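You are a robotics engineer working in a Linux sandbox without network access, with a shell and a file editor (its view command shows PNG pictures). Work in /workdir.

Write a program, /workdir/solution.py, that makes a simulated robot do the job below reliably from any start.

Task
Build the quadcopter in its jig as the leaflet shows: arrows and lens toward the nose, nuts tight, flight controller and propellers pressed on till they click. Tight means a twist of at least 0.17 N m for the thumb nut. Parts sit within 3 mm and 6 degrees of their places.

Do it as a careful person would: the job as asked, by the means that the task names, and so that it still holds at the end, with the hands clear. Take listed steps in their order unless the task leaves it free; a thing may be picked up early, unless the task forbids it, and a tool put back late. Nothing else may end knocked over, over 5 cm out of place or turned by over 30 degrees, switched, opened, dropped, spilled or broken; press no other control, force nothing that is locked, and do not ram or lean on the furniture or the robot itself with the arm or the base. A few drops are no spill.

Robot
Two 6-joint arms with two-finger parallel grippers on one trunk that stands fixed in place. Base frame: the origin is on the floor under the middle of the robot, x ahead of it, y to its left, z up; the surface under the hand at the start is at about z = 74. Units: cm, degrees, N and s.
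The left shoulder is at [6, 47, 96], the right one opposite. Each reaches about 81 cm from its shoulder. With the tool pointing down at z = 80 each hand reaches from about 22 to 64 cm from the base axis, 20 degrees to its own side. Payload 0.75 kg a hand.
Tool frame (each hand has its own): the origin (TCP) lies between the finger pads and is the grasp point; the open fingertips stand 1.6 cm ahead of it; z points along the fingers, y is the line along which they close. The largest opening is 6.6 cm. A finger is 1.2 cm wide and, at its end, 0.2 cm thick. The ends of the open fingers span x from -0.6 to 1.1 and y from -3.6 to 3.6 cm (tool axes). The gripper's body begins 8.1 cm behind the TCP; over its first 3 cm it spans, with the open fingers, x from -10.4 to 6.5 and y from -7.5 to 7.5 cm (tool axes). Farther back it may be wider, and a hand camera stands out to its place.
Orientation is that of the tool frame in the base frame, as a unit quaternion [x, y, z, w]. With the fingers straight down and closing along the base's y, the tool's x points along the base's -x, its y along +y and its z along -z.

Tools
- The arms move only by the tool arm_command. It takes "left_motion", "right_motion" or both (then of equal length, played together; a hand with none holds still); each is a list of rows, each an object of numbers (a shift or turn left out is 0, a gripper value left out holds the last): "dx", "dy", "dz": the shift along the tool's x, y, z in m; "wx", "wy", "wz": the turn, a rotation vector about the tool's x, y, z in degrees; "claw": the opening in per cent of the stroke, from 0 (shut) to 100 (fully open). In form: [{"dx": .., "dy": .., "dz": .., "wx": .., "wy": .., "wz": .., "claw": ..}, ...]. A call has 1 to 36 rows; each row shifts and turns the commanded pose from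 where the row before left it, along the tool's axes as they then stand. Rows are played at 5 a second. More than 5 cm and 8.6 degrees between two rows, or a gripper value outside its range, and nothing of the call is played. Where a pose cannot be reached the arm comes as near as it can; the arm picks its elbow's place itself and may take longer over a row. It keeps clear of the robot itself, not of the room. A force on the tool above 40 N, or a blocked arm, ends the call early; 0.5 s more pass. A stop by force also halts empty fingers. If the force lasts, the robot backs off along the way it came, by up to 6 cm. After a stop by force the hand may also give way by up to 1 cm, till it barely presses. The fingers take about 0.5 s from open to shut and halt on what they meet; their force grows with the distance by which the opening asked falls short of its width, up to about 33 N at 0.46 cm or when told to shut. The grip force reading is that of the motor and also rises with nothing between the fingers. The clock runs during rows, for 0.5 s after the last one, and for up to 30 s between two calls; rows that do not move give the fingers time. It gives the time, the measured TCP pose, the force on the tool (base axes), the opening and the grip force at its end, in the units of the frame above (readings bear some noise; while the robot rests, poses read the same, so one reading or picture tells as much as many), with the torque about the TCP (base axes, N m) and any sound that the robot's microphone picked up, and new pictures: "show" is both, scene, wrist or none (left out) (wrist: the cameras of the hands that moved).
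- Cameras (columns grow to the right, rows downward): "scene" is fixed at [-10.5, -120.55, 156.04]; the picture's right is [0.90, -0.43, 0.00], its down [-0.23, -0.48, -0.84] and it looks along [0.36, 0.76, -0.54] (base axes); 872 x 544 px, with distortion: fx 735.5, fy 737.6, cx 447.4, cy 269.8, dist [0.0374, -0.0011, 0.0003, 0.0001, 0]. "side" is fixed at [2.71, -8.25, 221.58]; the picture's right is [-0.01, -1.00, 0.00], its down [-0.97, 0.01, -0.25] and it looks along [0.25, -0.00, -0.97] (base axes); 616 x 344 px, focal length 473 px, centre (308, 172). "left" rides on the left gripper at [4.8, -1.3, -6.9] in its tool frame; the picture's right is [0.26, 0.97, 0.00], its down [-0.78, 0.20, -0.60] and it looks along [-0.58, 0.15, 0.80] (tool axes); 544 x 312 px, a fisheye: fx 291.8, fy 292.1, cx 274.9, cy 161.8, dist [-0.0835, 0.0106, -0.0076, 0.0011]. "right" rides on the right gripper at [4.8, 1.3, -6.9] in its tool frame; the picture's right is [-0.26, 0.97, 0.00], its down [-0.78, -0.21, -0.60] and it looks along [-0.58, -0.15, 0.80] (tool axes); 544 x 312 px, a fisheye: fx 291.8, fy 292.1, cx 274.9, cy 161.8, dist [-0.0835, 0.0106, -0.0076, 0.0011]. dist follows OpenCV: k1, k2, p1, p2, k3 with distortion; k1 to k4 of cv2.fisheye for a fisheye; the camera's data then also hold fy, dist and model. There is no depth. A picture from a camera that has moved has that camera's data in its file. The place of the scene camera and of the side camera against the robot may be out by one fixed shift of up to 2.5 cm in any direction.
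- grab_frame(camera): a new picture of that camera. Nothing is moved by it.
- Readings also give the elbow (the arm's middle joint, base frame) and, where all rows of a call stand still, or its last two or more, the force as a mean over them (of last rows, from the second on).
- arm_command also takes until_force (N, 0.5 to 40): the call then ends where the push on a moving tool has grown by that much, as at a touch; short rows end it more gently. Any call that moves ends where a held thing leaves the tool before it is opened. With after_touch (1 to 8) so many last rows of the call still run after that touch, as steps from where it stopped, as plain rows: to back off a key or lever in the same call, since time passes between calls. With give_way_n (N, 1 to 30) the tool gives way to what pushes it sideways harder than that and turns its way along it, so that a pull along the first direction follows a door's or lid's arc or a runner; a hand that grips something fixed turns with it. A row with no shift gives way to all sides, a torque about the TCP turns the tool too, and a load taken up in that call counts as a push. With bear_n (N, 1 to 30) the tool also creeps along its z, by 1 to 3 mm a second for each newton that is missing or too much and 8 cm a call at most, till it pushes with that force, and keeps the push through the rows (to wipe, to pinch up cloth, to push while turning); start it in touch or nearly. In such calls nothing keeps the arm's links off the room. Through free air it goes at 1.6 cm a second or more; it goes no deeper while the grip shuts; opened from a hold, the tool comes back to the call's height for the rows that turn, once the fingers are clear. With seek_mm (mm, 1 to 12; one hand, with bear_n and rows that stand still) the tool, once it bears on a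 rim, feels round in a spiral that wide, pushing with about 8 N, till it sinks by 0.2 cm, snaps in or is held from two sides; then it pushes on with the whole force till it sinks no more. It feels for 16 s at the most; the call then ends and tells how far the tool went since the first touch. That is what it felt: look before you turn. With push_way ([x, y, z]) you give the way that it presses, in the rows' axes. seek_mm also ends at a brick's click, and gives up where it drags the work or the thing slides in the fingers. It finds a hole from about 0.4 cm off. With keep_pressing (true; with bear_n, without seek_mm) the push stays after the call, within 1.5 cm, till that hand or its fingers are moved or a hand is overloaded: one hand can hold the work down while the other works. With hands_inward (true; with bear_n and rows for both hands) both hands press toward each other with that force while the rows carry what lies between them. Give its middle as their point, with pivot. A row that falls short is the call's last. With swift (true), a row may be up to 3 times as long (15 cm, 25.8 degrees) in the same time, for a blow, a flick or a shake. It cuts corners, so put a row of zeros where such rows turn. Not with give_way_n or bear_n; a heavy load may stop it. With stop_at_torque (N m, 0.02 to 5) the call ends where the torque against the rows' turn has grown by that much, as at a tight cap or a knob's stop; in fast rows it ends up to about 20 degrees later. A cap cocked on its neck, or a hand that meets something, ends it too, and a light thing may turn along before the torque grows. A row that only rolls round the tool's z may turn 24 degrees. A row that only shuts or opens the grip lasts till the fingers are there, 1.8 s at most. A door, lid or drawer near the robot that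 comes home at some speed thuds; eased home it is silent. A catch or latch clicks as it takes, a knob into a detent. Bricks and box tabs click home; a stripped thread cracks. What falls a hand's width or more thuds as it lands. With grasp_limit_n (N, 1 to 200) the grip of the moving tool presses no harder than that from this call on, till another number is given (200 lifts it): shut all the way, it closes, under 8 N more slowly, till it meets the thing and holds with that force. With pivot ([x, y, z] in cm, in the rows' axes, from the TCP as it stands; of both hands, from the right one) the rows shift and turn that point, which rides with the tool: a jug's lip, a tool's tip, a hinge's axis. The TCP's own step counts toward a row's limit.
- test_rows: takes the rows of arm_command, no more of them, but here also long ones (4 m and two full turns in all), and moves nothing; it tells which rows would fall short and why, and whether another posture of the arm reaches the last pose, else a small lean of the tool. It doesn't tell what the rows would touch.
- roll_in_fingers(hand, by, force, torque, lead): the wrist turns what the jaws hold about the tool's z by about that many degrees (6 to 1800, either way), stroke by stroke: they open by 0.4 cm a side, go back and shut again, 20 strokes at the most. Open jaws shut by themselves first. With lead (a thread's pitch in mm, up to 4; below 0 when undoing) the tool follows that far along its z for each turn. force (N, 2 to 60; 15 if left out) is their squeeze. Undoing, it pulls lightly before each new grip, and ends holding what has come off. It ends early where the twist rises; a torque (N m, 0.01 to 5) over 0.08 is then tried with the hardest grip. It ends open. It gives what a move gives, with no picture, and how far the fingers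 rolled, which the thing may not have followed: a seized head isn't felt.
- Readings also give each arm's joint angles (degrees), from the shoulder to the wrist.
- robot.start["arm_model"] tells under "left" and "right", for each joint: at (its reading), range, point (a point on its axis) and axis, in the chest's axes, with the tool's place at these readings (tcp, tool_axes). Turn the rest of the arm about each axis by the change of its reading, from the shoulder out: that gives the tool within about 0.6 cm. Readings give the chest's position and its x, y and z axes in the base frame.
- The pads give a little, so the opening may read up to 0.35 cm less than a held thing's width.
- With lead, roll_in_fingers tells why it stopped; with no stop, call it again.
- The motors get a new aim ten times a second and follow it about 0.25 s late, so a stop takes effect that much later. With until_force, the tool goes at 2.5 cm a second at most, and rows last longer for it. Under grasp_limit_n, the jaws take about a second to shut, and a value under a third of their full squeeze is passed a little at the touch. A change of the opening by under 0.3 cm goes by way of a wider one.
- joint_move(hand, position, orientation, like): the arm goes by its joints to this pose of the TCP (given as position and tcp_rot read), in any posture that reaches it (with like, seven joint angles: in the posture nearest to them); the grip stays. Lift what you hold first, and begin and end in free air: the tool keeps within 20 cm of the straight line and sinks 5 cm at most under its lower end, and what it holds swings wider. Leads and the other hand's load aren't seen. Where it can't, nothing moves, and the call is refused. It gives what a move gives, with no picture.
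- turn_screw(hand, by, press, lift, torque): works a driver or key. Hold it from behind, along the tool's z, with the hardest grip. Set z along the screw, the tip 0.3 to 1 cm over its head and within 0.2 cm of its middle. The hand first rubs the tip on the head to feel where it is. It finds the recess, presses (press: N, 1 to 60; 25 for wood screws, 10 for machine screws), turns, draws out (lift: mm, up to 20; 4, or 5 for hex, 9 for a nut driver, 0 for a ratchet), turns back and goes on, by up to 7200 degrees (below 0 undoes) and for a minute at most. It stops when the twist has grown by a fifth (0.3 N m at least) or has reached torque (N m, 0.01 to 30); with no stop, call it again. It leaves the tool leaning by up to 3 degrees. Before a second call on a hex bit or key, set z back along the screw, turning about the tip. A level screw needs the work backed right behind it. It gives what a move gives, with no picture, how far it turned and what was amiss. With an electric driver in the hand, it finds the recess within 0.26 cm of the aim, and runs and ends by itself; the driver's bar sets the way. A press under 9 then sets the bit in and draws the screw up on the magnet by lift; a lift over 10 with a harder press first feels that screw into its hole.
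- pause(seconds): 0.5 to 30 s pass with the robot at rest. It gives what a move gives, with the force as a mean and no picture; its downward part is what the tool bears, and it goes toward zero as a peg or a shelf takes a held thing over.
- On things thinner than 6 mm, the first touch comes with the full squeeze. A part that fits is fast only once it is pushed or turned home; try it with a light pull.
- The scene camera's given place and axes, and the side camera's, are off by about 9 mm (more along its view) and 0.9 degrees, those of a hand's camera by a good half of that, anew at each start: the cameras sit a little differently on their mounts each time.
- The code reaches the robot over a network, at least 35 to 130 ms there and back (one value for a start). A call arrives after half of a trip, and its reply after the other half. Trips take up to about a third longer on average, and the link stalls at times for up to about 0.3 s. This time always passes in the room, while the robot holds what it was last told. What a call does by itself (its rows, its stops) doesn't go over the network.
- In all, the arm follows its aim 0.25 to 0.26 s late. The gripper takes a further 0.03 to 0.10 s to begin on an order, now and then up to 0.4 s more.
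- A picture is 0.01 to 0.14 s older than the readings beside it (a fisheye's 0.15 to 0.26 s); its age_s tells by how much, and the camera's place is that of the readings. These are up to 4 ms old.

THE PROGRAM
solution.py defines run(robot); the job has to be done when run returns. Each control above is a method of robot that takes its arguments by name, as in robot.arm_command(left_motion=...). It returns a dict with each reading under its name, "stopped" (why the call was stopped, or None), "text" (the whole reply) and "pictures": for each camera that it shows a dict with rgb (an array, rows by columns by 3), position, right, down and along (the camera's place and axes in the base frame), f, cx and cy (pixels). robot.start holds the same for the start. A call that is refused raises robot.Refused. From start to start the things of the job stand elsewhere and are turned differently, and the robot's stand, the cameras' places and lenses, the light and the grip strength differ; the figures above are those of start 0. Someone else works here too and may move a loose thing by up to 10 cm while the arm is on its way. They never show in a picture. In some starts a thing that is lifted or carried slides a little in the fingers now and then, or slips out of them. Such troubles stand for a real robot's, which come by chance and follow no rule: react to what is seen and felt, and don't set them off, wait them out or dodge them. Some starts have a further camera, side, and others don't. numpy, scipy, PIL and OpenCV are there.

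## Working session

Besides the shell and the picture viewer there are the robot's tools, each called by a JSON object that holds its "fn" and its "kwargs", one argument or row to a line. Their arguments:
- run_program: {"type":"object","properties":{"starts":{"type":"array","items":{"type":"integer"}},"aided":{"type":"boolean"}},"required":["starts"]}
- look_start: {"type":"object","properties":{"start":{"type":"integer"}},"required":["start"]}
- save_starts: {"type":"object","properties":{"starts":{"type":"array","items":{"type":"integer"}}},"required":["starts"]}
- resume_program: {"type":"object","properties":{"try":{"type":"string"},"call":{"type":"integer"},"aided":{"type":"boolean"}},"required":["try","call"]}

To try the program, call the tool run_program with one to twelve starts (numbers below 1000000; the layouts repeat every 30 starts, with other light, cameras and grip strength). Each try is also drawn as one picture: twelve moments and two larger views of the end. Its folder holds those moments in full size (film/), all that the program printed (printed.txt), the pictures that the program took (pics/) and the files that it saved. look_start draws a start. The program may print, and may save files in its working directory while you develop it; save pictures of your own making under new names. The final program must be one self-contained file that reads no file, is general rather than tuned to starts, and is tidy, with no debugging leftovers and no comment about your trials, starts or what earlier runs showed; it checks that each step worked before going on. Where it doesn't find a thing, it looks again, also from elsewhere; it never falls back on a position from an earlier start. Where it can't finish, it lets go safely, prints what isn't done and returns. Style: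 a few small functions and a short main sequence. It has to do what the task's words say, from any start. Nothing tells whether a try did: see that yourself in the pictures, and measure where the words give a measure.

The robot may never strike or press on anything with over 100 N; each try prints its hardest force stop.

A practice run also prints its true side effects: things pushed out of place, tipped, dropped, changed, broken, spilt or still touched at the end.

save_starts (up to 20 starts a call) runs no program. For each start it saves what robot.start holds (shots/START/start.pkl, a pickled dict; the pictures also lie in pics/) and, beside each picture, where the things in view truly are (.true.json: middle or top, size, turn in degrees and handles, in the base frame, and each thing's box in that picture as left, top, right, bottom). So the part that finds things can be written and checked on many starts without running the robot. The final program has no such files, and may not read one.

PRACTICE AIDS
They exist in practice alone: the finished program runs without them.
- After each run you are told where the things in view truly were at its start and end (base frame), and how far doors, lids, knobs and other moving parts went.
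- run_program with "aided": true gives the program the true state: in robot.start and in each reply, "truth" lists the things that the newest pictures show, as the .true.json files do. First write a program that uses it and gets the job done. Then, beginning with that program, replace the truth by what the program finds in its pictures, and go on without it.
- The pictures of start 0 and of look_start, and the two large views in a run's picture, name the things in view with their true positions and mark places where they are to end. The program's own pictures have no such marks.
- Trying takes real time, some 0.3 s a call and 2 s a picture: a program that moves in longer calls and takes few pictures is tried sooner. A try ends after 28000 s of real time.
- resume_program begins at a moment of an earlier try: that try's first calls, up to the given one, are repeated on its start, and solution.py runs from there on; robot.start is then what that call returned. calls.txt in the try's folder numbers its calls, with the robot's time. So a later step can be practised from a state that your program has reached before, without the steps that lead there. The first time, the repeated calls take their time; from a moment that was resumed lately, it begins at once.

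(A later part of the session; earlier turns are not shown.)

```bash
cd /workdir; cat src/a_head.py src/b_solids.py src/e_arm.py
```

```text
"""Builds the quadcopter in its jig, guided by the two hand cameras.

Lengths are in cm, angles in degrees, poses are 4 x 4 matrices. Every part has a 3-D model whose
edges are fitted to the pictures: on the table to grasp it, in the fingers to know how it is held,
and on the jig to check that it sits. The jig, fitted in the same way, tells where the hand truly is.
"""
import itertools
from collections import Counter
from functools import lru_cache

import cv2
import numpy as np
from scipy.optimize import least_squares
from scipy.spatial import ConvexHull
from scipy.spatial.transform import Rotation

inv, norm = np.linalg.inv, np.linalg.norm


class Mishap(Exception):
    """A step has failed, but may be tried again."""


class Lost(Mishap):
    """A part has to be looked for anew."""

    def __init__(self, thing, why):
        super().__init__(f'a {thing.name} {why}')
        self.thing = thing


# ---------------------------------------------------------------- poses

def rot(axis, degrees):
    c, s = np.cos(np.radians(degrees)), np.sin(np.radians(degrees))
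    i, j, k = {'x': (0, 1, 2), 'y': (1, 2, 0), 'z': (2, 0, 1)}[axis]
    R = np.zeros((*c.shape, 3, 3))
    R[..., i, i], R[..., j, j], R[..., j, k], R[..., k, j], R[..., k, k] = 1, c, -s, s, c
    return R


def pose(position=(0, 0, 0), R=np.eye(3)):
    T = np.eye(4)
    T[:3, :3], T[:3, 3] = R, position
    return T


def flat(x, y, z, yaw=0.0):
    return pose((x, y, z), rot('z', yaw))


def lifted(T, height):
    return pose((0, 0, height)) @ T


def backed(T, way):
    return T @ pose((0, 0, -way))


def move(T, points):
    return np.asarray(points, float) @ T[:3, :3].T + T[:3, 3]


def from_vector(v):
    """The pose that shifts by v[:3] and turns by the rotation vector v[3:]."""
    return pose(v[:3], cv2.Rodrigues(np.radians(np.asarray(v[3:], float)))[0])


def to_vector(T):
    return np.r_[T[:3, 3], Rotation.from_matrix(T[:3, :3]).as_rotvec(degrees=True)]


def blend(A, B, share):
    return A @ from_vector(to_vector(inv(A) @ B) * share)


def yaw_of(T):
    return np.degrees(np.arctan2(T[1, 0], T[0, 0]))


def tilt_of(T):
    return np.degrees(np.arccos(np.clip(abs(T[2, 2]), 0, 1)))


def wrapped(degrees, period=360):
    return (degrees + period / 2) % period - period / 2


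def unit(v):
    return v / (norm(v, axis=-1, keepdims=True) + 1e-12)


# ---------------------------------------------------------------- models of the things

TABLE = 74.0
EDGE_WEIGHT = 0.5
COLOURS = dict(  # red, green, blue and shine
    table=(135, 180, 158, 0), board=(205, 200, 188, 0), orange=(228, 115, 45, 0.1), disc=(172, 174, 186, 0.2),
    navy=(52, 60, 84, 0.05), carbon=(72, 72, 74, 0.15), seat=(135, 150, 195, 0.05), steel=(165, 165, 160, 0.25),
    black=(25, 26, 26, 0.1), red=(140, 35, 35, 0.2), brass=(160, 125, 50, 0.35), white=(225, 225, 220, 0),
    blue=(50, 100, 190, 0.05), pcb=(35, 66, 48, 0.17), yellow=(200, 160, 40, 0.05), silver=(175, 178, 182, 0.2),
    anodised=(205, 100, 25, 0.32))


class Solid:
    """The convex hull of some points, in one colour."""

    def __init__(self, points, colour):
        self.points, self.paint, self.colour = np.asarray(points, float), colour, COLOURS[colour]
        hull = ConvexHull(self.points)
        self.planes = np.unique(hull.equations.round(7), axis=0)
        face, corner = np.nonzero(hull.neighbors > np.arange(len(hull.neighbors))[:, None])
        normals = np.stack([hull.equations[face, :3], hull.equations[hull.neighbors[face, corner], :3]], 1)
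        real = (normals[:, 0] * normals[:, 1]).sum(1) < 0.9999
        self.edges = hull.simplices[face[:, None], (corner[:, None] + (1, 2)) % 3][real]
        self.normals, self.faces = normals[real], hull.simplices


class Model:
    def __init__(self, *solids):
        self.solids = solids
        self.ends = np.concatenate([s.points[s.edges] for s in solids])
        self.normals = np.concatenate([s.normals for s in solids])
        self.sharp = (self.normals[:, 0] * self.normals[:, 1]).sum(1) < 0.5
        self.owner = np.concatenate([np.full(len(s.edges), i) for i, s in enumerate(solids)])
        self.centres = np.array([(s.points.min(0) + s.points.max(0)) / 2 for s in solids])
        self.radii = np.array([norm(s.points - c, axis=1).max() for s, c in zip(solids, self.centres)])
        self.low, self.high = self.ends.min((0, 1)), self.ends.max((0, 1))


def prism(corners, z0, z1, colour):
    return Solid([(x, y, z) for z in (z0, z1) for x, y in corners], colour)


def box(x0, x1, y0, y1, z0, z1, colour):
    return prism([(x0, y0), (x1, y0), (x1, y1), (x0, y1)], z0, z1, colour)


def lathe(rings, colour, x=0.0, y=0.0, T=np.eye(4), sides=24):
    """A round solid from its (radius, height) rings."""
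    angles = np.arange(sides) * 2 * np.pi / sides
    mean = 2 / (1 + np.sinc(1 / sides))
    return Solid(move(T, [(x + mean * r * np.cos(a), y + mean * r * np.sin(a), z) for r, z in rings for a in angles]), colour)


def cylinder(r, z0, z1, colour, x=0.0, y=0.0, **options):
    return lathe([(r, z0), (r, z1)], colour, x, y, **options)


def spot(r, z, colour, x=0.0, y=0.0):
    return cylinder(r, z - 0.01, z + 0.005, colour, x, y)


def arrow(z, tip, neck, tail, head, shaft):
    return [prism([(tip, 0), (neck, head), (neck, -head)], z - 0.01, z + 0.005, 'white'),
            box(neck - 0.01, tail, -shaft, shaft, z - 0.01, z + 0.005, 'white')]


# The jig's x points away from its nose. A part's origin is the middle of its underside
# (of a motor arm: its hole for the post), and its x is the jig's once it is mounted.
CORNERS = ((1, 1), (1, -1), (-1, 1), (-1, -1))
BOARD, DECK, POST, POST_TOP, MOTOR = 0.8, 2.1, 2.6, 6.4, 9.05


def jig_model():
    solids = [box(-11.75, 11.75, -11.75, 11.75, 0, BOARD, 'board'), box(-7.47, 4.66, -4.05, 4.05, BOARD, 1.6, 'navy'),
              box(-6.8, 4.0, -3.4, 3.4, 1.5, DECK, 'carbon')]
    solids += [box(*wall, DECK, 3.1, 'seat') for wall in (
        (-6.56, -6.34, -1.56, 1.56), (-4.09, -3.87, -1.56, 1.56), (-6.56, -3.87, -1.56, -1.34), (-6.56, -3.87, 1.34, 1.56))]
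    for a, b in CORNERS:
        solids += [spot(1.9, BOARD, 'disc' if a == b else 'orange', 9 * a, 9 * b),
                   cylinder(0.24, DECK, POST_TOP, 'steel', POST * a, POST * b, sides=10),
                   cylinder(0.19, DECK, DECK + 0.38, 'steel', POST * a / 2, POST * b / 2, sides=8)]
    return Model(*solids)


def arm_model(colour):
    return Model(box(-2.59, MOTOR, -0.7, 0.7, 0, 0.45, 'carbon'), box(2.8, 5.37, -0.58, 0.58, 0.45, 0.8, colour),
                 cylinder(1.48, 0, 0.45, 'carbon', MOTOR), cylinder(0.98, -1.3, 0, 'black', MOTOR),
                 cylinder(1.39, 0.45, 1.12, 'black', MOTOR), cylinder(1.39, 1.12, 2.27, colour, MOTOR),
                 cylinder(0.245, 2.27, 3.35, 'steel', MOTOR, sides=10),
                 spot(0.26, 0.45, 'black'), spot(0.23, 0.45, 'black', -1.9))


def propeller_model(colour, handed):
    stations = ((0.6, 0.42, 1.02, -0.43, 0.57), (1.4, 0.67, 1.06, -0.52, 0.51), (2.4, 0.965, 1.075, -0.68, 0.5),
                (3.4, 1.01, 1.03, -0.69, 0.54), (4.4, 0.865, 0.96, -0.64, 0.6), (5.4, 0.545, 0.92, -0.565, 0.72),
                (6.36, 0.01, 0.82, -0.335, 0.76))
    blades = [Solid([(way * x, way * handed * y, z + dz) for x, *edges in pair for y, z in (edges[:2], edges[2:])
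                     for dz in (-0.03, 0.03)], colour) for way in (1, -1) for pair in itertools.pairwise(stations)]
    return Model(lathe([(0.8, 0), (0.8, 1.49), (0.57, 1.78), (0.1, 1.87)], colour), *blades)


def leaflet_model():
    face = [(x + back, y, z) for x, z in ((0, 0), (14.8, 26.3)) for y in (-21, 21) for back in (0, 0.3)]
    return Model(Solid(face, 'white'))


@lru_cache(maxsize=64)
def fingers_model(opening):
    """Both fingers in the tool's frame."""
    wedge = [(0.88, 0, 1.63), (-0.08, 0, 1.67), (0.88, 0.1, 1.6), (-0.08, 0.1, 1.63), (2.11, 0.5, -3.93),
             (1.8, 2.42, -3.38), (-2.6, 0.33, -6.5), (-2.2, 2.3, -4.6), (2.1, 0.7, -7.5)]
    knuckle = [(1.6 + 1.1 * np.cos(a), y, -5.2 + 1.55 * np.sin(a)) for a in np.arange(10) * np.pi / 5 for y in (0.65, 2.55)]
    knuckle += [(x, y, -8.5) for x in (-2, 1.2) for y in (0.5, 3.2)]
    return Model(*(Solid([(x, side * (y + opening / 2), z) for x, y, z in points], 'black')
                   for side in (1, -1) for points in (wedge, knuckle)))


MODELS = {
    'jig': jig_model(),
    'leaflet': leaflet_model(),
    'rack': Model(box(-1.78, 1.78, -10.5, 10.5, 0, 0.5, 'board')),
    'rail': Model(box(-11.45, 11.45, -1.17, 1.17, 0, 0.45, 'board'), box(-10.45, 10.45, -0.5, 0.5, 0.45, 1.3, 'board')),
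    'orange arm': arm_model('anodised'),
    'silver arm': arm_model('silver'),
    'power board': Model(box(-3.4, 3.4, -3.4, 3.4, 0, 0.25, 'carbon'), box(-1.85, 1.85, -1.85, 1.85, 0.25, 1.15, 'pcb'),
                         *arrow(1.15, -1.45, -0.69, 0.02, 0.63, 0.22), box(0.74, 1.09, -0.79, 0.79, 1.15, 1.55, 'board'),
                         box(3.3, 5.2, -0.75, 0.75, 0.25, 1.0, 'yellow')),
    'flight controller': Model(box(-1.8, 1.8, -1.8, 1.8, 0, 1.2, 'blue'), *arrow(1.2, -1.15, 0.02, 1.12, 0.97, 0.35)),
    'camera': Model(box(-0.98, 0.98, -1.18, 1.18, 0, 2.78, 'red'), cylinder(0.74, 0.98, 1.98, 'black', T=pose((0, 0, 1.95), rot('y', -90)))),
    'spacer': Model(cylinder(0.64, 0, 2.6, 'red'), spot(0.27, 2.6, 'black')),
    'top plate': Model(box(-3.4, 3.4, -3.4, 3.4, 0, 0.25, 'carbon'), lathe([(1.24, 0.25), (1.24, 1.17), (1.06, 1.35)], 'white')),
    'nut': Model(cylinder(1.05, 0.45, 1.6, 'brass'), cylinder(0.65, 0, 0.46, 'brass'),
                 spot(0.265, 1.6, 'black'), spot(0.265, 0.005, 'black')),
    'orange propeller': propeller_model('orange', 1),
    'white propeller': propeller_model('white', -1),
}



# ---------------------------------------------------------------- the arms

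SHOULDERS = {'left': np.array([6.0, 47, 96]), 'right': np.array([6.0, -47, 96])}
READING_SIGNS = {'left': np.array([-1, 1, 1, -1, 1, -1]), 'right': np.ones(6)}
LIMITS = np.array([[-110, -60, 30, -130, 10, -170], [110, 69, 160, 130, 120, 170]])
# An arm's errors: the joints' offsets, their give under weight and the camera's mount.
ERROR_DOUBT = np.r_[[4.0] * 6, 0, [0.3] * 4, 0, [0.5] * 6] + 1e-3
SAG = np.array([0, -1.42, -1.1, -1.0, -1.0, 0])
FRICTION, LOADED_FRICTION = np.array([0.27, 0.1, 0.15, 0.1, 0.12, 0.22]), np.array([0, 0.78, 0.45, 0, 0, 0])
OPEN = 6.6


def chain(side, q):
    """The tool's pose, and a point and the axis of each joint."""
    turret = rot('z', q[0])
    upper = turret @ rot('y', q[1])
    fore = upper @ rot('y', q[2] - 90)
    rolled = fore @ rot('x', q[3])
    hand = rolled @ rot('y', q[4])
    shoulder = SHOULDERS[side]
    elbow = shoulder + upper @ (6, 0, 30)
    wrist = elbow + 30 * fore[:, 0]
    return (pose(wrist + 20 * hand[:, 0], hand @ rot('x', q[5]) @ rot('y', 90)),
            np.array([shoulder, shoulder, elbow, wrist, wrist, wrist]),
            np.array([turret[:, 2], turret[:, 1], turret[:, 1], fore[:, 0], rolled[:, 1], hand[:, 0]]))


def forward(side, q):
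    return chain(side, q)[0]


def backward(side, T):
    """The joint angles for one pose of the tool or for many; nan beyond reach."""
    x, y, z = wrist = np.moveaxis(T[..., :3, 3] - 20 * T[..., :3, 2] - SHOULDERS[side], -1, 0)
    reach, upper, crank = norm(wrist, axis=0), np.hypot(6, 30), np.degrees(np.arctan2(6, 30))
    reach = np.where((reach > 5) & (reach < upper + 30), reach, np.nan)
    turn = np.degrees(np.arctan2(y, x))
    lean = np.degrees(np.arctan2(np.hypot(x, y), z) - np.arccos((upper ** 2 + reach ** 2 - 900) / (2 * upper * reach))) - crank
    bend = np.degrees(np.arccos((reach ** 2 - upper ** 2 - 900) / (60 * upper))) + crank
    M = np.moveaxis(rot('y', 90 - lean - bend) @ rot('z', -turn) @ T[..., :3, :3] @ rot('y', -90), (-2, -1), (0, 1))
    hand = np.degrees([np.arctan2(M[1, 0], -M[2, 0]), np.arccos(np.clip(M[0, 0], -1, 1)), np.arctan2(M[0, 1], M[0, 2])])
    return np.stack([turn, lean, bend, *hand], -1)


def jacobian(side, q, point):
    """How a point of the tool shifts and turns with each degree of each joint, in base axes."""
    _, origins, axes = chain(side, q)
    return np.r_[np.radians(np.cross(axes, point - origins).T), axes.T]


def levers(side, q):
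    """The lever that the hand's weight has on each joint; about 1 for the outstretched arm."""
    return -jacobian(side, q, move(forward(side, q), (0, 0, -10)))[2]


def true_joints(side, raw, errors):
    return raw + errors[:6] + errors[6:12] * levers(side, raw)


class Hand:
    """One arm. raw is what its motors read, aim what they were told and q where the joints truly are."""

    def __init__(self, robot, side):
        self.robot, self.side = robot, side
        self.errors, self.sightings, self.heading, self.gain = np.zeros(18), [], np.zeros(6), 1.0
        self.parked, self.load, self.held, self.width, self.clicked, self.pops = False, None, None, 0, False, []
        self.read(robot.start)
        self.aim = self.raw
        self.mount = inv(forward(side, self.raw)) @ View(robot.start['pictures'][side]).T

    def read(self, reply):
        side = self.side
        raw = np.delete(reply[f'{side}_joint angles'], 2) * READING_SIGNS[side]
        told, T = pose(reply[f'{side}_position'], Rotation.from_quat(reply[f'{side}_tcp_rot']).as_matrix()), forward(side, raw)
        miss = np.r_[told[:3, 3] - T[:3, 3], to_vector(told @ inv(T))[3:]]
        weight = np.array([8, 8, 8, 1, 1, 1])
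        J = jacobian(side, raw, T[:3, 3]) * weight[:, None]
        self.raw = raw + np.linalg.solve(J.T @ J + np.eye(6), J.T @ (miss * weight))
        self.opening, self.reply = reply[f'{side}_width'], reply
        self.hear(str(reply.get('heard')), told[:2, 3])

    def hear(self, sounds, place):
        """Notes a click, and where the hand was when something that had clicked popped loose."""
        if sounds not in ('None', ''): print('    HEARD', sounds); NOTES.extend(['pop'] * ('pop' in sounds))  #D
        if 'snap' in sounds or 'click' in sounds:
            self.clicked, self.pops = True, [pop for pop in self.pops if norm(pop - place) > 2]
        if 'pop' in sounds:
            self.pops.append(place)

    @property
    def q(self):
        return true_joints(self.side, self.raw, self.errors)

    @property
    def T(self):
        return self.pose(self.q)

    @property
    def camera(self):
        """The camera's pose in the tool's frame."""
        return self.mount @ from_vector(self.errors[12:])

    def pose(self, q):
        return forward(self.side, q)

    def camera_at(self, raw):
        return self.pose(true_joints(self.side, raw, self.errors)) @ self.camera

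    def to_raw(self, q):
        return q - self.errors[:6] - self.errors[6:12] * levers(self.side, q - self.errors[:6])

    def margins(self, T):
        """How far each joint is from its limits with the tool at these poses."""
        q = backward(self.side, T)
        low, high = LIMITS[0] + np.maximum(self.errors[:6], 0), LIMITS[1] + np.minimum(self.errors[:6], 0)
        return np.nan_to_num(np.minimum(q - low, high - q), nan=-1)

    def reach(self, T):
        return backward(self.side, T) if self.margins(T).min() > 0 else None

    def strain(self, T):
        """How awkward these poses of the tool are; inf beyond reach."""
        margins = self.margins(T)
        tight = np.maximum(1 - margins / (10, 5, 12, 10, 20, 8), 0)
        return np.where(margins.min(-1) > 0, (4 * tight ** 2 + 6 * tight ** 8).sum(-1), np.inf)

    def lead(self, q, heading):
        """How far the aim must lie ahead of joints that move this way, against weight and friction."""
        lever = levers(self.side, q)
        return SAG * lever + heading * (FRICTION + LOADED_FRICTION * abs(lever))

    def send(self, tool, **arguments):
        """Makes a call, and raises a mishap if it was cut short or the load has gone."""
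        self.read(getattr(self.robot, tool)(**arguments))
        trouble = self.reply['stopped'] or ''
        if trouble:
            self.aim = self.raw + self.lead(self.q, 0)
        if self.load and (self.opening < self.width - 0.5 or 'left the tool' in trouble):
            thing, self.load = self.load, None
            thing.T = self.T @ self.held
            raise Lost(thing, 'slipped out')
        if trouble:
            raise Mishap(trouble)

    def play(self, aims, opening=None, rest=0, **options):
        """Leads the motors through some aims, in rows as long as the robot allows."""
        poses, start, turn = [forward(self.side, self.aim)], self.aim, 20 if options.get('swift') else 8
        for aim in aims:
            length = to_vector(inv(poses[-1]) @ forward(self.side, aim))
            count = int(max(norm(length[:3]) / 4.5, norm(length[3:]) / turn, (abs(aim - start) / (8, 8, 8, 8, 8, turn)).max())) + 1
            while True:
                part = [forward(self.side, q) for q in np.linspace(start, aim, count + 1)]
                steps = np.array([to_vector(inv(a) @ b) for a, b in itertools.pairwise(part)])
                if norm(steps[:, :3], axis=1).max() < 4.9 and norm(steps[:, 3:], axis=1).max() < turn + 0.5:
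                    break
                count += 1
            poses, start = poses + part[1:], aim
        poses += poses[-1:] * max(rest, len(poses) == 1)
        steps = [to_vector(inv(a) @ b) / (100, 100, 100, 1, 1, 1) for a, b in itertools.pairwise(poses)]
        rows = [dict(zip(('dx', 'dy', 'dz', 'wx', 'wy', 'wz'), step.round(7).tolist())) for step in steps]
        if opening is not None:
            rows[0]['claw'] = float(np.clip(100 * opening / OPEN, 0, 100))
        self.aim = start
        for first in range(0, len(rows), 36):
            self.send('arm_command', **{f'{self.side}_motion': rows[first:first + 36]}, **options)

    def follow(self, path, **options):
        """Moves the true joints along a path."""
        aims, last = [], self.q
        for q in path:
            self.heading = np.where(abs(q - last) > 0.02, np.sign(q - last), self.heading)
            aims.append(self.to_raw(q) + self.lead(q, self.heading))
            last = q
        self.play(aims, **options)

    def line(self, goal, step=1.0, **options):
        """Moves the tool straight to a pose, by about one step a row."""
        start = self.T
        way = to_vector(inv(start) @ goal)
        count = int(max(norm(way[:3]), norm(way[3:]) / 4) / step) + 1
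        path = backward(self.side, np.array([blend(start, goal, (k + 1) / count) for k in range(count)]))
        self.follow(path[np.isfinite(path).all(1)], **options)

    def fingers(self, opening, **options):
        self.play([], opening=opening, rest=2, **options)

    def jump(self, aim):
        """Gives the motors an aim outright, which is more exact than rows that add up to it."""
        T, before, self.aim = forward(self.side, aim), self.aim, aim
        try:
            self.send('joint_move', hand=self.side, position=T[:3, 3].tolist(),
                      orientation=Rotation.from_matrix(T[:3, :3]).as_quat().tolist(),
                      like=np.insert(aim * READING_SIGNS[self.side], 2, 0).tolist())
        except self.robot.Refused:
            NOTES.append('refused')  #D
            self.aim = before
            self.play([aim])

    def step(self, goal, steady=False):
        """A short exact move of the tool; when steady, the arm doesn't swing sideways."""
        q = backward(self.side, goal)
        if not np.isfinite(q).all():
            raise Mishap('a pose is out of reach')
        self.heading = np.sign(q - self.q) * (abs(q - self.q) > 0.03)
        self.heading[0] *= not steady
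        self.jump(self.to_raw(q) + self.lead(q, self.heading))

    def close_in(self, goal, tolerance=0.13):
        """Comes down on a pose, and again with a better aim for as long as the tool ends off it."""
        bias = np.zeros(3)
        for slack in (0, 0.05, 0.1, 0.15):
            self.step(pose((0, 0, 0.9) - bias) @ goal)
            self.step(pose(-bias) @ goal)
            miss = (self.T - goal)[:3, 3]
            print('    miss', (10 * miss).round(1))  #D
            if abs(miss).max() < tolerance + slack:
                return
            bias = np.clip(bias + 0.6 * miss, -0.3, 0.3)
        if norm(miss) > 0.45:
            raise Mishap('something is in the way of the fingers')

    def relax(self):
        """Takes back whatever push the arm has, without moving it."""
        self.jump(self.raw + self.lead(self.q, 0))

    def look(self):
        self.play([], rest=1, show='wrist')
        view = View(self.reply['pictures'][self.side], self.gain)
        view.raw, view.opening, self.gain = self.raw, self.opening, view.gain
        return self.locate(view)

    def locate(self, view):
        """Gives one of this hand's pictures its pose and the fingers' mask, by all that is known of the arm now."""
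        view.T = self.camera_at(view.raw)
        view.hide(fingers_model(round(view.opening, 1)), inv(self.camera), 3 if self.errors.any() else 14)
        return view
```

```bash
cd /workdir; cat src/f_space.py src/g_survey.py src/i_grips.py
```

```text
# ---------------------------------------------------------------- keeping clear

@lru_cache(maxsize=64)
def surface(model, spacing):
    """Points spread over a model's faces."""
    points = []
    for solid in model.solids:
        for corners in solid.points[solid.faces]:
            n = int(norm(corners - np.roll(corners, 1, 0), axis=1).max() / spacing * 2) + 1
            points.append(np.array([(i, j, n - i - j) for i in range(n + 1) for j in range(n + 1 - i)]) @ corners / n)
    points = np.concatenate(points)
    return points[np.unique(np.rint(points / spacing), axis=0, return_index=True)[1]]


GRIPPER = Model(box(-2.6, 3.1, -7.5, 7.5, -10.5, -7.8, 'black'), box(-10.5, -2, -3.1, 3.1, -14, -9.5, 'black'),
                box(-3.5, 3.5, -3.5, 3.5, -23, -10.5, 'black'),
                Solid([(x, y, z) for x, z in ((3, -7.6), (5.2, -6.2), (6.7, -7.5), (5.5, -9.5)) for y in (-2.6, 2.6)], 'black'))
TRUNK_EDGE = np.array([18, 88])  # x and z
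BODY = surface(GRIPPER, 1.1)
FINGERS = np.r_[surface(Model(*fingers_model(0.02).solids[::2]), 0.35), surface(Model(*fingers_model(0.02).solids[1::2]), 0.7)]


def gripper_points(opening):
    return np.r_[FINGERS + np.sign(FINGERS[:, 1:2]) * (0, opening / 2, 0), BODY]


def clearance(points, bodies, enough=3.0, floor=TABLE):
    """The least distance of some points from the table, the robot's trunk and some bodies."""
    least = min(enough, points[:, 2].min() - floor, (points[:, ::2] - TRUNK_EDGE).max(1).min())
    for model, T in bodies:
        local = move(inv(T), points)
        local = local[((local > model.low - least) & (local < model.high + least)).all(1)] if least > 0 else local[:0]
        for solid, centre, radius in zip(model.solids, model.centres, model.radii) if len(local) else ():
            near = local[norm(local - centre, axis=1) < radius + least]
            if len(near):
                least = min(least, (near @ solid.planes[:, :3].T + solid.planes[:, 3]).max(1).min())
    return least


def raised(hand, q, height):
    """The posture with the tool higher up and drawn in as far as that needs."""
    T = lifted(forward(hand.side, q), height)
    inward = unit((SHOULDERS[hand.side] - T[:3, 3]) * (1, 1, 0))
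    postures = (backward(hand.side, pose(inward * way) @ T) for way in (0, height / 3, height))
    return next((p for p in postures if p[2] > min(q[2], 30) - 1 and p[4] > 5), q - (0, height, 0, 0, 0, 0))


def route(hand, goal, bodies, points):
    """Postures that lead to the goal with as much room as its two ends leave."""
    def room(q):
        return clearance(move(hand.pose(q), points), bodies)

    def worst(path):
        steps = [np.linspace(a, b, int(abs(b - a).max() / 2.5) + 3)[1:-1] for a, b in itertools.pairwise(path)]
        return min(room(q) - min(3.0, *(near + 0.2 * norm(q - end) for end, near in ends)) for q in np.concatenate(steps))

    ends, tried = [(q, room(q)) for q in (hand.q, goal)], []
    for up, down in ((0, 0), (4, 0), (0, 4), (4, 4), (8, 8), (14, 14), (22, 22)):
        path = [hand.q] + [raised(hand, q, height) for q, height in ((hand.q, up), (goal, down)) if height] + [goal]
        tried.append((worst(path), path[1:]))
        if tried[-1][0] > -0.3:
            break
    return max(tried, key=lambda item: item[0])[1]


def viewpoints(hand, point, distances, leans=(0, 20, 40), swings=(0,), rolls=range(-180, 180, 30)):
    """Postures in which the camera sees a point past the fingers, with their distance and lean."""
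    sight = inv(pose(hand.camera[:3, 3], rot('y', -22)))
    bearing = np.degrees(np.arctan2(*(np.asarray(point) - SHOULDERS[hand.side])[1::-1]))
    for distance, lean, swing, roll in itertools.product(distances, leans, swings, rolls):
        R = rot('z', bearing + swing) @ rot('y', 180 - lean) @ rot('z', roll)
        q = hand.reach(pose(point - distance * R[:, 2], R) @ sight)
        if q is not None:
            yield q, distance, lean


# ---------------------------------------------------------------- learning the arms' errors and the table

UNEXPLORED = (Model(box(20, 95, -75, 75, 0, 7, 'table'),
                    Solid([(x, y, z) for x, z in ((60, 0), (70, 30), (95, 30), (95, 0)) for y in (-45, 45)], 'white')),
              flat(0, 0, TABLE))


class Kind:
    """How things of one kind lie about: their yaws, the doubt in their pose, and by which turns they may topple."""

    def __init__(self, yaws, doubt=(0.3, 0.3, 0.15, 1, 1, 6), rest=np.eye(4), foot=(0, 0, 0), step=1, falls=()):
        self.yaws, self.doubt, self.rest, self.foot, self.step, self.falls = yaws, doubt, rest, foot, step, falls


ANY_YAW, SQUARE = range(0, 360, 8), range(-16, 17, 2)
FIXED, ROUND = (0.3, 0.3, 0.02, 0.1, 0.1, 3), (0.3, 0.3, 0.15, 1, 1, 0.01)
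KINDS = dict(
    jig=Kind(SQUARE), leaflet=Kind(SQUARE, FIXED, step=3), rack=Kind(SQUARE, FIXED, step=2), rail=Kind(SQUARE, FIXED, step=2),
    arm=Kind(range(0, 360, 4), (0.3, 0.3, 0.6, 6, 4, 3), pose((0, 0, 0.6), rot('y', -4.5)), (MOTOR, 0, 0),
             falls=rot('y', -4) @ rot('x', [92, -92])),
    propeller=Kind(range(0, 180, 4), (0.3, 0.3, 0.15, 3, 4, 3), step=2),
    board=Kind(ANY_YAW), controller=Kind(ANY_YAW), plate=Kind(range(0, 90, 6)),
    camera=Kind(ANY_YAW, (0.3, 0.3, 0.15, 1, 1, 12), falls=rot('y', [90])),
    spacer=Kind([0], ROUND, falls=rot('y', [90])), nut=Kind([0], ROUND, falls=rot('y', [48, 90, 180])))


class Thing:
    def __init__(self, name, T):
        self.name, self.model, self.T, self.source = name, MODELS[name], T, T
        self.doubted = False
        self.kind, self.fixed, self.mounted = name.split()[-1], name in ('jig', 'leaflet', 'rack', 'rail'), name == 'jig'
        self.reset_doubt()

    def reset_doubt(self):
        self.doubt = np.diag(np.maximum(KINDS[self.kind].doubt, self.toppled * np.array([0.3, 0.3, 0.3, 6, 6, 0])) ** 2)

    @property
    def toppled(self):
        return self.T[2, 2] < 0.9

    @property
    def body(self):
        return self.model, self.T

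    @property
    def middle(self):
        return move(self.T, (self.model.low + self.model.high) / 2)


class Bench:
    """The two hands and all that is known to be on the table. filled tells what is in each seat."""

    def __init__(self, robot):
        self.hands = [Hand(robot, side) for side in ('left', 'right')]
        self.jig, self.things, self.filled, self.bare = None, [], {}, np.zeros(CELLS, bool)
        self.lost, self.setbacks, self.random = [], 0, np.random.default_rng(0)
        self.troubles = Mishap, robot.Refused, ValueError, ArithmeticError

    def bodies(self, *without):
        return [thing.body for thing in self.things if thing not in without] or [UNEXPLORED]

    def go(self, hand, goal, opening=None):
        """Takes a hand to a posture, with the other one out of the way."""
        if goal is None:
            raise Mishap('a pose is out of reach')
        other = self.hands[hand is self.hands[0]]
        if not other.parked:
            self.park(other)
        self.travel(hand, goal, opening)

    def travel(self, hand, goal, opening=None):
        points = gripper_points(OPEN if opening is not None else hand.opening)
        if hand.load:
            points = np.r_[points, move(hand.held, surface(hand.load.model, 0.7))]
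        hand.follow(route(hand, goal, self.bodies(hand.load), points), opening=opening, swift=not hand.load)
        hand.jump(hand.aim)
        hand.parked = False

    def park(self, hand):
        self.travel(hand, np.array([35 if hand.side == 'left' else -35, -15, 110, 0, 70, 0.0]))
        hand.parked = True

    def clear_viewpoints(self, hand, point, *args, **options):
        points, bodies = gripper_points(OPEN), self.bodies()
        return [item for item in viewpoints(hand, point, *args, **options)
                if clearance(move(hand.pose(item[0]), points), bodies) > 2]

    def look_at(self, hand, point, distance):
        """A picture of a point from about this distance, as steep and as soon as can be had."""
        options = self.clear_viewpoints(hand, point, distance * np.array([1, 1.2, 1.5]), leans=(10, 25, 40, 50))
        if options:
            costs = [abs(q - hand.q).max() / 8 + far + lean / 2 + 20 * (abs(q - hand.q).max() < 10) for q, far, lean in options]
            self.go(hand, options[np.argmin(costs + self.random.uniform(0, 5, len(costs)))][0], OPEN)
            return hand.look()


def calibrate(bench):
    """Finds the errors of both arms, and the jig's place, that explain all sightings of the jig."""
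    def residuals(x):
        jig, found = inv(flat(x[0], x[1], TABLE, x[2])), []
        for hand, errors in zip(bench.hands, x[3:].reshape(2, -1) * ERROR_DOUBT):
            hand.errors = errors
            found += [weight @ to_vector(jig @ hand.camera_at(raw) @ seen) for raw, seen, weight in hand.sightings]
        return np.concatenate([x[3:], *found])

    start = np.r_[bench.jig.T[:2, 3], yaw_of(bench.jig.T), *(hand.errors / ERROR_DOUBT for hand in bench.hands)]
    x = least_squares(residuals, start, loss='soft_l1', f_scale=3, max_nfev=25, ftol=1e-4).x
    bench.jig.T = flat(x[0], x[1], TABLE, x[2])
    residuals(x)


def sight_jig(bench, hand, view):
    """Looks for the jig in a picture and, if it is there, notes how it lies to the camera."""
    def guesses():
        if bench.jig:
            yield bench.jig.T
        for _, T in Mosaic([view]).search(MODELS['jig'], np.eye(4), range(-12, 13, 4), np.ones(CELLS), 2, step=3):
            yield T

    for T in guesses():
        for reach, spread in ((36, 2.5), (14, 1.0), (6, 0.5)):
            fit = Fit(view, [(MODELS['jig'], T)], T, spread * np.array([1, 1, 1, 2, 2, 2]), reach=reach)
            T = fit.T
        if fit.score > 0.45 and fit.count > 150:
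            bench.jig = bench.jig or Thing('jig', T)
            doubt = 4 * fit.doubt + np.diag(np.array([0.03, 0.03, 0.03, 0.06, 0.06, 0.06]) ** 2)
            hand.sightings.append((view.raw, inv(view.T) @ T, np.linalg.cholesky(inv(doubt)).T))
            return True
    return False


def learn_arm(bench, hand):
    """Views the jig from many postures to learn where the hand truly is; gives the pictures."""
    views, way = [], np.sign(SHOULDERS[hand.side][1])
    for y in (0, -10, 10, -20, 20):
        middle = bench.jig.T[:3, 3] if bench.jig else np.array([48, 4 * way, TABLE])
        views.append(bench.look_at(hand, middle + (0, way * y, 0), 34))
        if views[-1] and sight_jig(bench, hand, views[-1]):
            break
    else:
        raise Mishap('the jig was not found')
    calibrate(bench)
    options = bench.clear_viewpoints(hand, bench.jig.T[:3, 3], (22, 30, 42), (10, 30, 50), (-35, 0, 35), range(-150, 151, 60))
    postures, chosen = np.array([q for q, _, _ in options]), [hand.q]
    for _ in range(9):
        apart = norm((postures[:, None] - chosen) / (20, 15, 25, 30, 30, 130), axis=2).min(1)
        chosen.append(postures[apart.argmax()])
    for q in sorted(chosen[1:], key=lambda q: q[5] * np.sign(-hand.q[5] or 1)):
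        bench.go(hand, q, OPEN)
        views.append(hand.look())
        if sight_jig(bench, hand, views[-1]):
            calibrate(bench)
    if len(hand.sightings) < 5:
        raise Mishap('the jig was not seen well enough')
    return [view for view in views if view]


def learn_arms(bench):
    views = [(hand, view) for hand in bench.hands for view in learn_arm(bench, hand)]
    return [hand.locate(view) for hand, view in views]


# ---------------------------------------------------------------- choosing a grip

class Hold:
    """Where the fingers may take a part: between which heights, how wide it is there, and from which sides.

    Only a fine hold will do for mounting it.
    """

    def __init__(self, tip, top, width, azimuths, x=0.0, slides=(0,), leans=(0,), cost=0.0, fine=True):
        self.tip, self.top, self.width, self.x, self.cost, self.fine = tip, top, width, x, cost, fine
        self.azimuths, self.leans, self.slides = azimuths, leans, slides

    def tool(self, azimuth, tilt, lean, slide):
        """The tool's pose in the part's frame."""
        R = rot('x', lean) @ rot('y', 180 - tilt)
        tips = [(R @ (x, y, FINGERTIP))[2] for x in (-0.08, 0.88) for y in (-self.width / 2, self.width / 2)]
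        height = self.tip - min(tips) if abs(tilt) <= 120 else self.top - 0.1 - max(tips)
        pad = R @ (PAD_MIDDLE, 0, FINGERTIP - (self.top - self.tip) / 2)
        return flat(self.x, 0, 0, azimuth) @ pose((slide - pad[0], -pad[1], height), R)


FINGERTIP, PAD_MIDDLE = 1.65, 0.28
ALL_ROUND, ACROSS, ASKEW = range(0, 360, 15), (0, 180), (15, -15, 28, -28, 165, -165, 152, -152)
LEANS = (9, -9, 16, -16, 23, -23)
TILTS = (0, 7, -7, 13, -13, 19, -19, 24, -24, 29, -29, 34, -34, 39, -39, 43, 46)
STEEP_TILTS = tuple(way * tilt for way in (1, -1) for tilt in (47, 52, 60, 75, 90, 105, 120, 128, 133, 138))
ON_TABLE = dict(arm=pose((0, 0, 0.3), rot('y', -6.75)))
HOLDS = dict(
    arm=[Hold(0.05, 0.5, 1.4, ACROSS, x=0.3), Hold(0.05, 0.5, 1.4, ACROSS, x=-1.1, cost=2),
         Hold(0.7, 2.27, 2.74, ALL_ROUND, x=MOTOR, fine=False)],
    board=[Hold(0.38, 1.15, 3.7, ACROSS, slides=(0, 0.9, -0.9)), Hold(0.38, 1.15, 3.7, (90, 270), slides=(1.35, -1.2), cost=3)],
    controller=[Hold(0.25, 1.2, 3.6, (0, 90, 180, 270), slides=(0, 0.8, -0.8))],
    camera=[Hold(1.45, 2.8, 2.36, ACROSS), Hold(1.2, 2.8, 2.36, ACROSS, leans=LEANS, cost=3, fine=False)],
    spacer=[Hold(1.55, 2.6, 1.28, ALL_ROUND)],
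    plate=[Hold(0.38, 1.17, 2.48, ALL_ROUND)],
    nut=[Hold(0.42, 1.6, 2.16, ALL_ROUND)],
    propeller=[Hold(0.45, 1.49, 1.6, ACROSS), Hold(1.0, 1.49, 1.6, ACROSS, cost=4, fine=False),
               Hold(0.35, 1.49, 1.6, ACROSS, leans=LEANS, cost=3, fine=False),
               Hold(0.35, 1.49, 1.6, ASKEW, leans=(0, 12, -12, 23, -23), cost=6, fine=False),
               Hold(0.35, 1.49, 1.6, (42, -42, 138, -138), leans=(12, -12, 23, -23), cost=16, fine=False)])


class Grip:
    """A hand's hold on a part; tool is the tool's pose in the part's frame."""

    def __init__(self, hand, tool, width, cost=0.0, fine=False):
        self.hand, self.tool, self.width, self.cost, self.fine = hand, tool, width, cost, fine


def grips_of(bench, kind, tilts=TILTS):
    """All grips on a kind of part. After a setback chance has a say in their cost, so that another one is tried."""
    return [Grip(hand, hold.tool(azimuth, tilt, lean, slide), hold.width,
                 hold.cost + abs(tilt) / 6 + abs(lean) / 3 + abs(slide) + bench.random.uniform(0, 3 * bench.setbacks), hold.fine)
            for hand in bench.hands for hold in HOLDS[kind]
            for azimuth, tilt, lean, slide in itertools.product(hold.azimuths, tilts, hold.leans, hold.slides)]


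def finger_room(tool, width, bodies):
    """The room beside a part of this width for each finger; 0 where the hand doesn't fit."""
    if clearance(move(tool, BODY), bodies, 1.0) < 0.9:
        return 0.0
    for gap in (1.0, 0.7, 0.45, 0.25):
        points = [move(lifted(tool, 0.15 + up), gripper_points(width + 2 * way)[:len(FINGERS)] + (shift, 0, 0))
                  for up, way, shift in ((0, gap, gap / 3), (0, gap, -gap / 3), (0, 0, 0), (1, gap, 0))]
        if clearance(np.concatenate(points), bodies, 0.3) > 0.02:
            return gap
    return 0.0


class Holding:
    """What each grip costs with a part at each of some poses, given as (cost, pose), and lifted off them."""

    def __init__(self, grips, places, lift, bodies, usable=True):
        self.grips, self.poses, self.bodies = grips, np.array([T for _, T in places]), bodies
        self.costs, self.checked, self.rooms = np.full((len(places), len(grips)), np.inf), set(), {}
        for hand in {grip.hand for grip in grips}:
            own = np.flatnonzero(np.array([grip.hand is hand for grip in grips]) & usable)
            for batch in np.array_split(own, len(own) * len(places) // 30000 + 1) if len(own) else ():
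                tools = self.poses[:, None] @ np.array([grips[k].tool for k in batch])
                upward, widths = tools[..., 2, :], np.array([grips[k].width for k in batch])
                tips = upward @ (0.4, 0, FINGERTIP, 1) - abs(upward[..., 0]) * 0.48 - abs(upward[..., 1]) * (widths / 2 + 0.25)
                strain = np.maximum(hand.strain(tools), hand.strain(lifted(tools, lift)))
                self.costs[:, batch] = np.where((upward[..., 2] < -0.55) & (tips > TABLE - 0.15), strain, np.inf)
        self.costs += np.array([cost for cost, _ in places])[:, None] + [grip.cost / 2 for grip in grips]

    @property
    def least(self):
        return self.costs.min(0)

    def cheapest(self):
        while not self.final(self.least.argmin()):
            pass
        return self.least.min()

    def final(self, k, place=None):
        """Whether a grip's cost allows for the room around the part yet; from now on it does."""
        place = self.costs[:, k].argmin() if place is None else place
        if (place, k) in self.checked:
            return True
        tool, width = self.poses[place] @ self.grips[k].tool, self.grips[k].width
        key = width, (tool + 1e-6).round(2).tobytes()
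        if key not in self.rooms:
            self.rooms[key] = finger_room(tool, width, self.bodies)
        self.costs[place, k] += 3 * (1 - self.rooms[key]) ** 2 if self.rooms[key] else np.inf
        self.checked.add((place, k))
        return False


def plan_direct(sources, targets):
    """The cheapest way from one of the sources to one of the targets: cost, both their numbers, grip and goal."""
    while True:
        starts, ends = (np.array([holding.least for holding in holdings]) for holdings in (sources, targets))
        totals = starts.min(0) + ends.min(0)
        k = totals.argmin()
        i, j = starts[:, k].argmin(), ends[:, k].argmin()
        if totals[k] == np.inf or (sources[i].final(k) and targets[j].final(k)):
            return totals[k], i, j, sources[i].grips[k], targets[j].poses[targets[j].costs[:, k].argmin()]


def plan_relay(source, target, spots, bodies):
    """The cheapest spot to set a part down on for a new grip: cost, the first grip and that spot."""
    legs = []
    for end in (source, target):
        usable = np.flatnonzero(end.least < np.inf)
        if not len(usable) or not spots:
            return np.inf, None, None
        legs.append((end, usable, Holding([end.grips[k] for k in usable], spots, 4, bodies)))
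    while True:
        costs = [middle.costs + end.least[usable] for end, usable, middle in legs]
        totals = costs[0].min(1) + costs[1].min(1)
        spot = totals.argmin()
        chosen = [cost[spot].argmin() for cost in costs]
        if totals[spot] == np.inf or all(end.final(usable[k]) and middle.final(k, spot) for (end, usable, middle), k in zip(legs, chosen)):
            return totals[spot], legs[0][2].grips[chosen[0]], spots[spot][1]


def free_spots(bench, thing, bodies, lying=None):
    """Poses on the bare table or the jig's board with room for a part, upright or lying so, as (cost, pose)."""
    ground = np.max([plan_of(*body)[0] for body in bodies], axis=0)
    inside = cv2.erode(bench.bare.astype(np.uint8), np.ones((9, 9))) > 0
    rest = ON_TABLE.get(thing.kind, np.eye(4)) if lying is None else resting(thing.model, lying)
    outline, spots = move(rest, surface(thing.model, 0.6)), []
    for level in (0, BOARD):
        room = cv2.distanceTransform((inside & (abs(ground - level) < 0.02)).astype(np.uint8), cv2.DIST_L2, 3) * CELL
        places = cell_centres()[::10, ::10][room[::10, ::10] > 1.2]
        places = places[norm(places - bench.jig.T[:2, 3], axis=1) < 38]
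        for yaw in range(0, 360, 60 if lying is None and len(KINDS[thing.kind].yaws) == 1 else 15):
            least = room[cells_of(places[:, None] + (outline @ rot('z', yaw).T)[:, :2])].min(1)
            spots += [(0.3 * max(3 - near, 0) ** 2 + level + norm(place - bench.jig.T[:2, 3]) / 40,
                       flat(*place, TABLE + level, yaw) @ rest) for place, near in zip(places, least) if near > 0.7]
    return spots


# ---------------------------------------------------------------- the places of the parts

class Seat:
    """A part's place in the jig. The part meets its guide at entry above that, and is led travel down it."""

    def __init__(self, name, x, y, z, yaw=0, entry=None, travel=None, turns=(0,), carrier=None):
        self.name, self.T, self.turns, self.carrier = name, flat(x, y, z, yaw), turns, carrier
        self.entry = entry or POST_TOP - z
        self.travel = travel or self.entry

    def goals(self, jig):
        unlike_leaflet = 14 if 'propeller' in self.name else 0
        return [(unlike_leaflet * (turn % 180 > 0), jig @ self.T @ flat(0, 0, 0, turn)) for turn in self.turns]


# In the leaflet's order. A part that sits on a carrier clicks onto it.
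STEPS = [
    [Seat('silver arm' if a == b else 'orange arm', POST * a, POST * b, DECK, np.degrees(np.arctan2(b, a))) for a, b in CORNERS],
    [Seat('power board', 0, 0, DECK + 0.5)],
    [Seat('flight controller', 0, 0, DECK + 1.65, entry=0.4, carrier='board')],
    [Seat('camera', -5.215, 0, DECK, entry=1.0)],
    [Seat('spacer', POST * a, POST * b, DECK + 0.75, travel=2.6, turns=ALL_ROUND) for a, b in CORNERS],
    [Seat('top plate', 0, 0, DECK + 3.35, turns=(0, 90, 180, 270))],
    [Seat('nut', POST * a, POST * b, DECK + 3.6, travel=0.24, turns=ALL_ROUND) for a, b in CORNERS],
    [Seat('white propeller' if a == b else 'orange propeller', 9 * a, 9 * b, DECK + 2.48, -45 * a * b, entry=0.93,
          turns=ALL_ROUND, carrier='arm') for a, b in CORNERS]]
SEATS = [seat for step in STEPS for seat in step]
```

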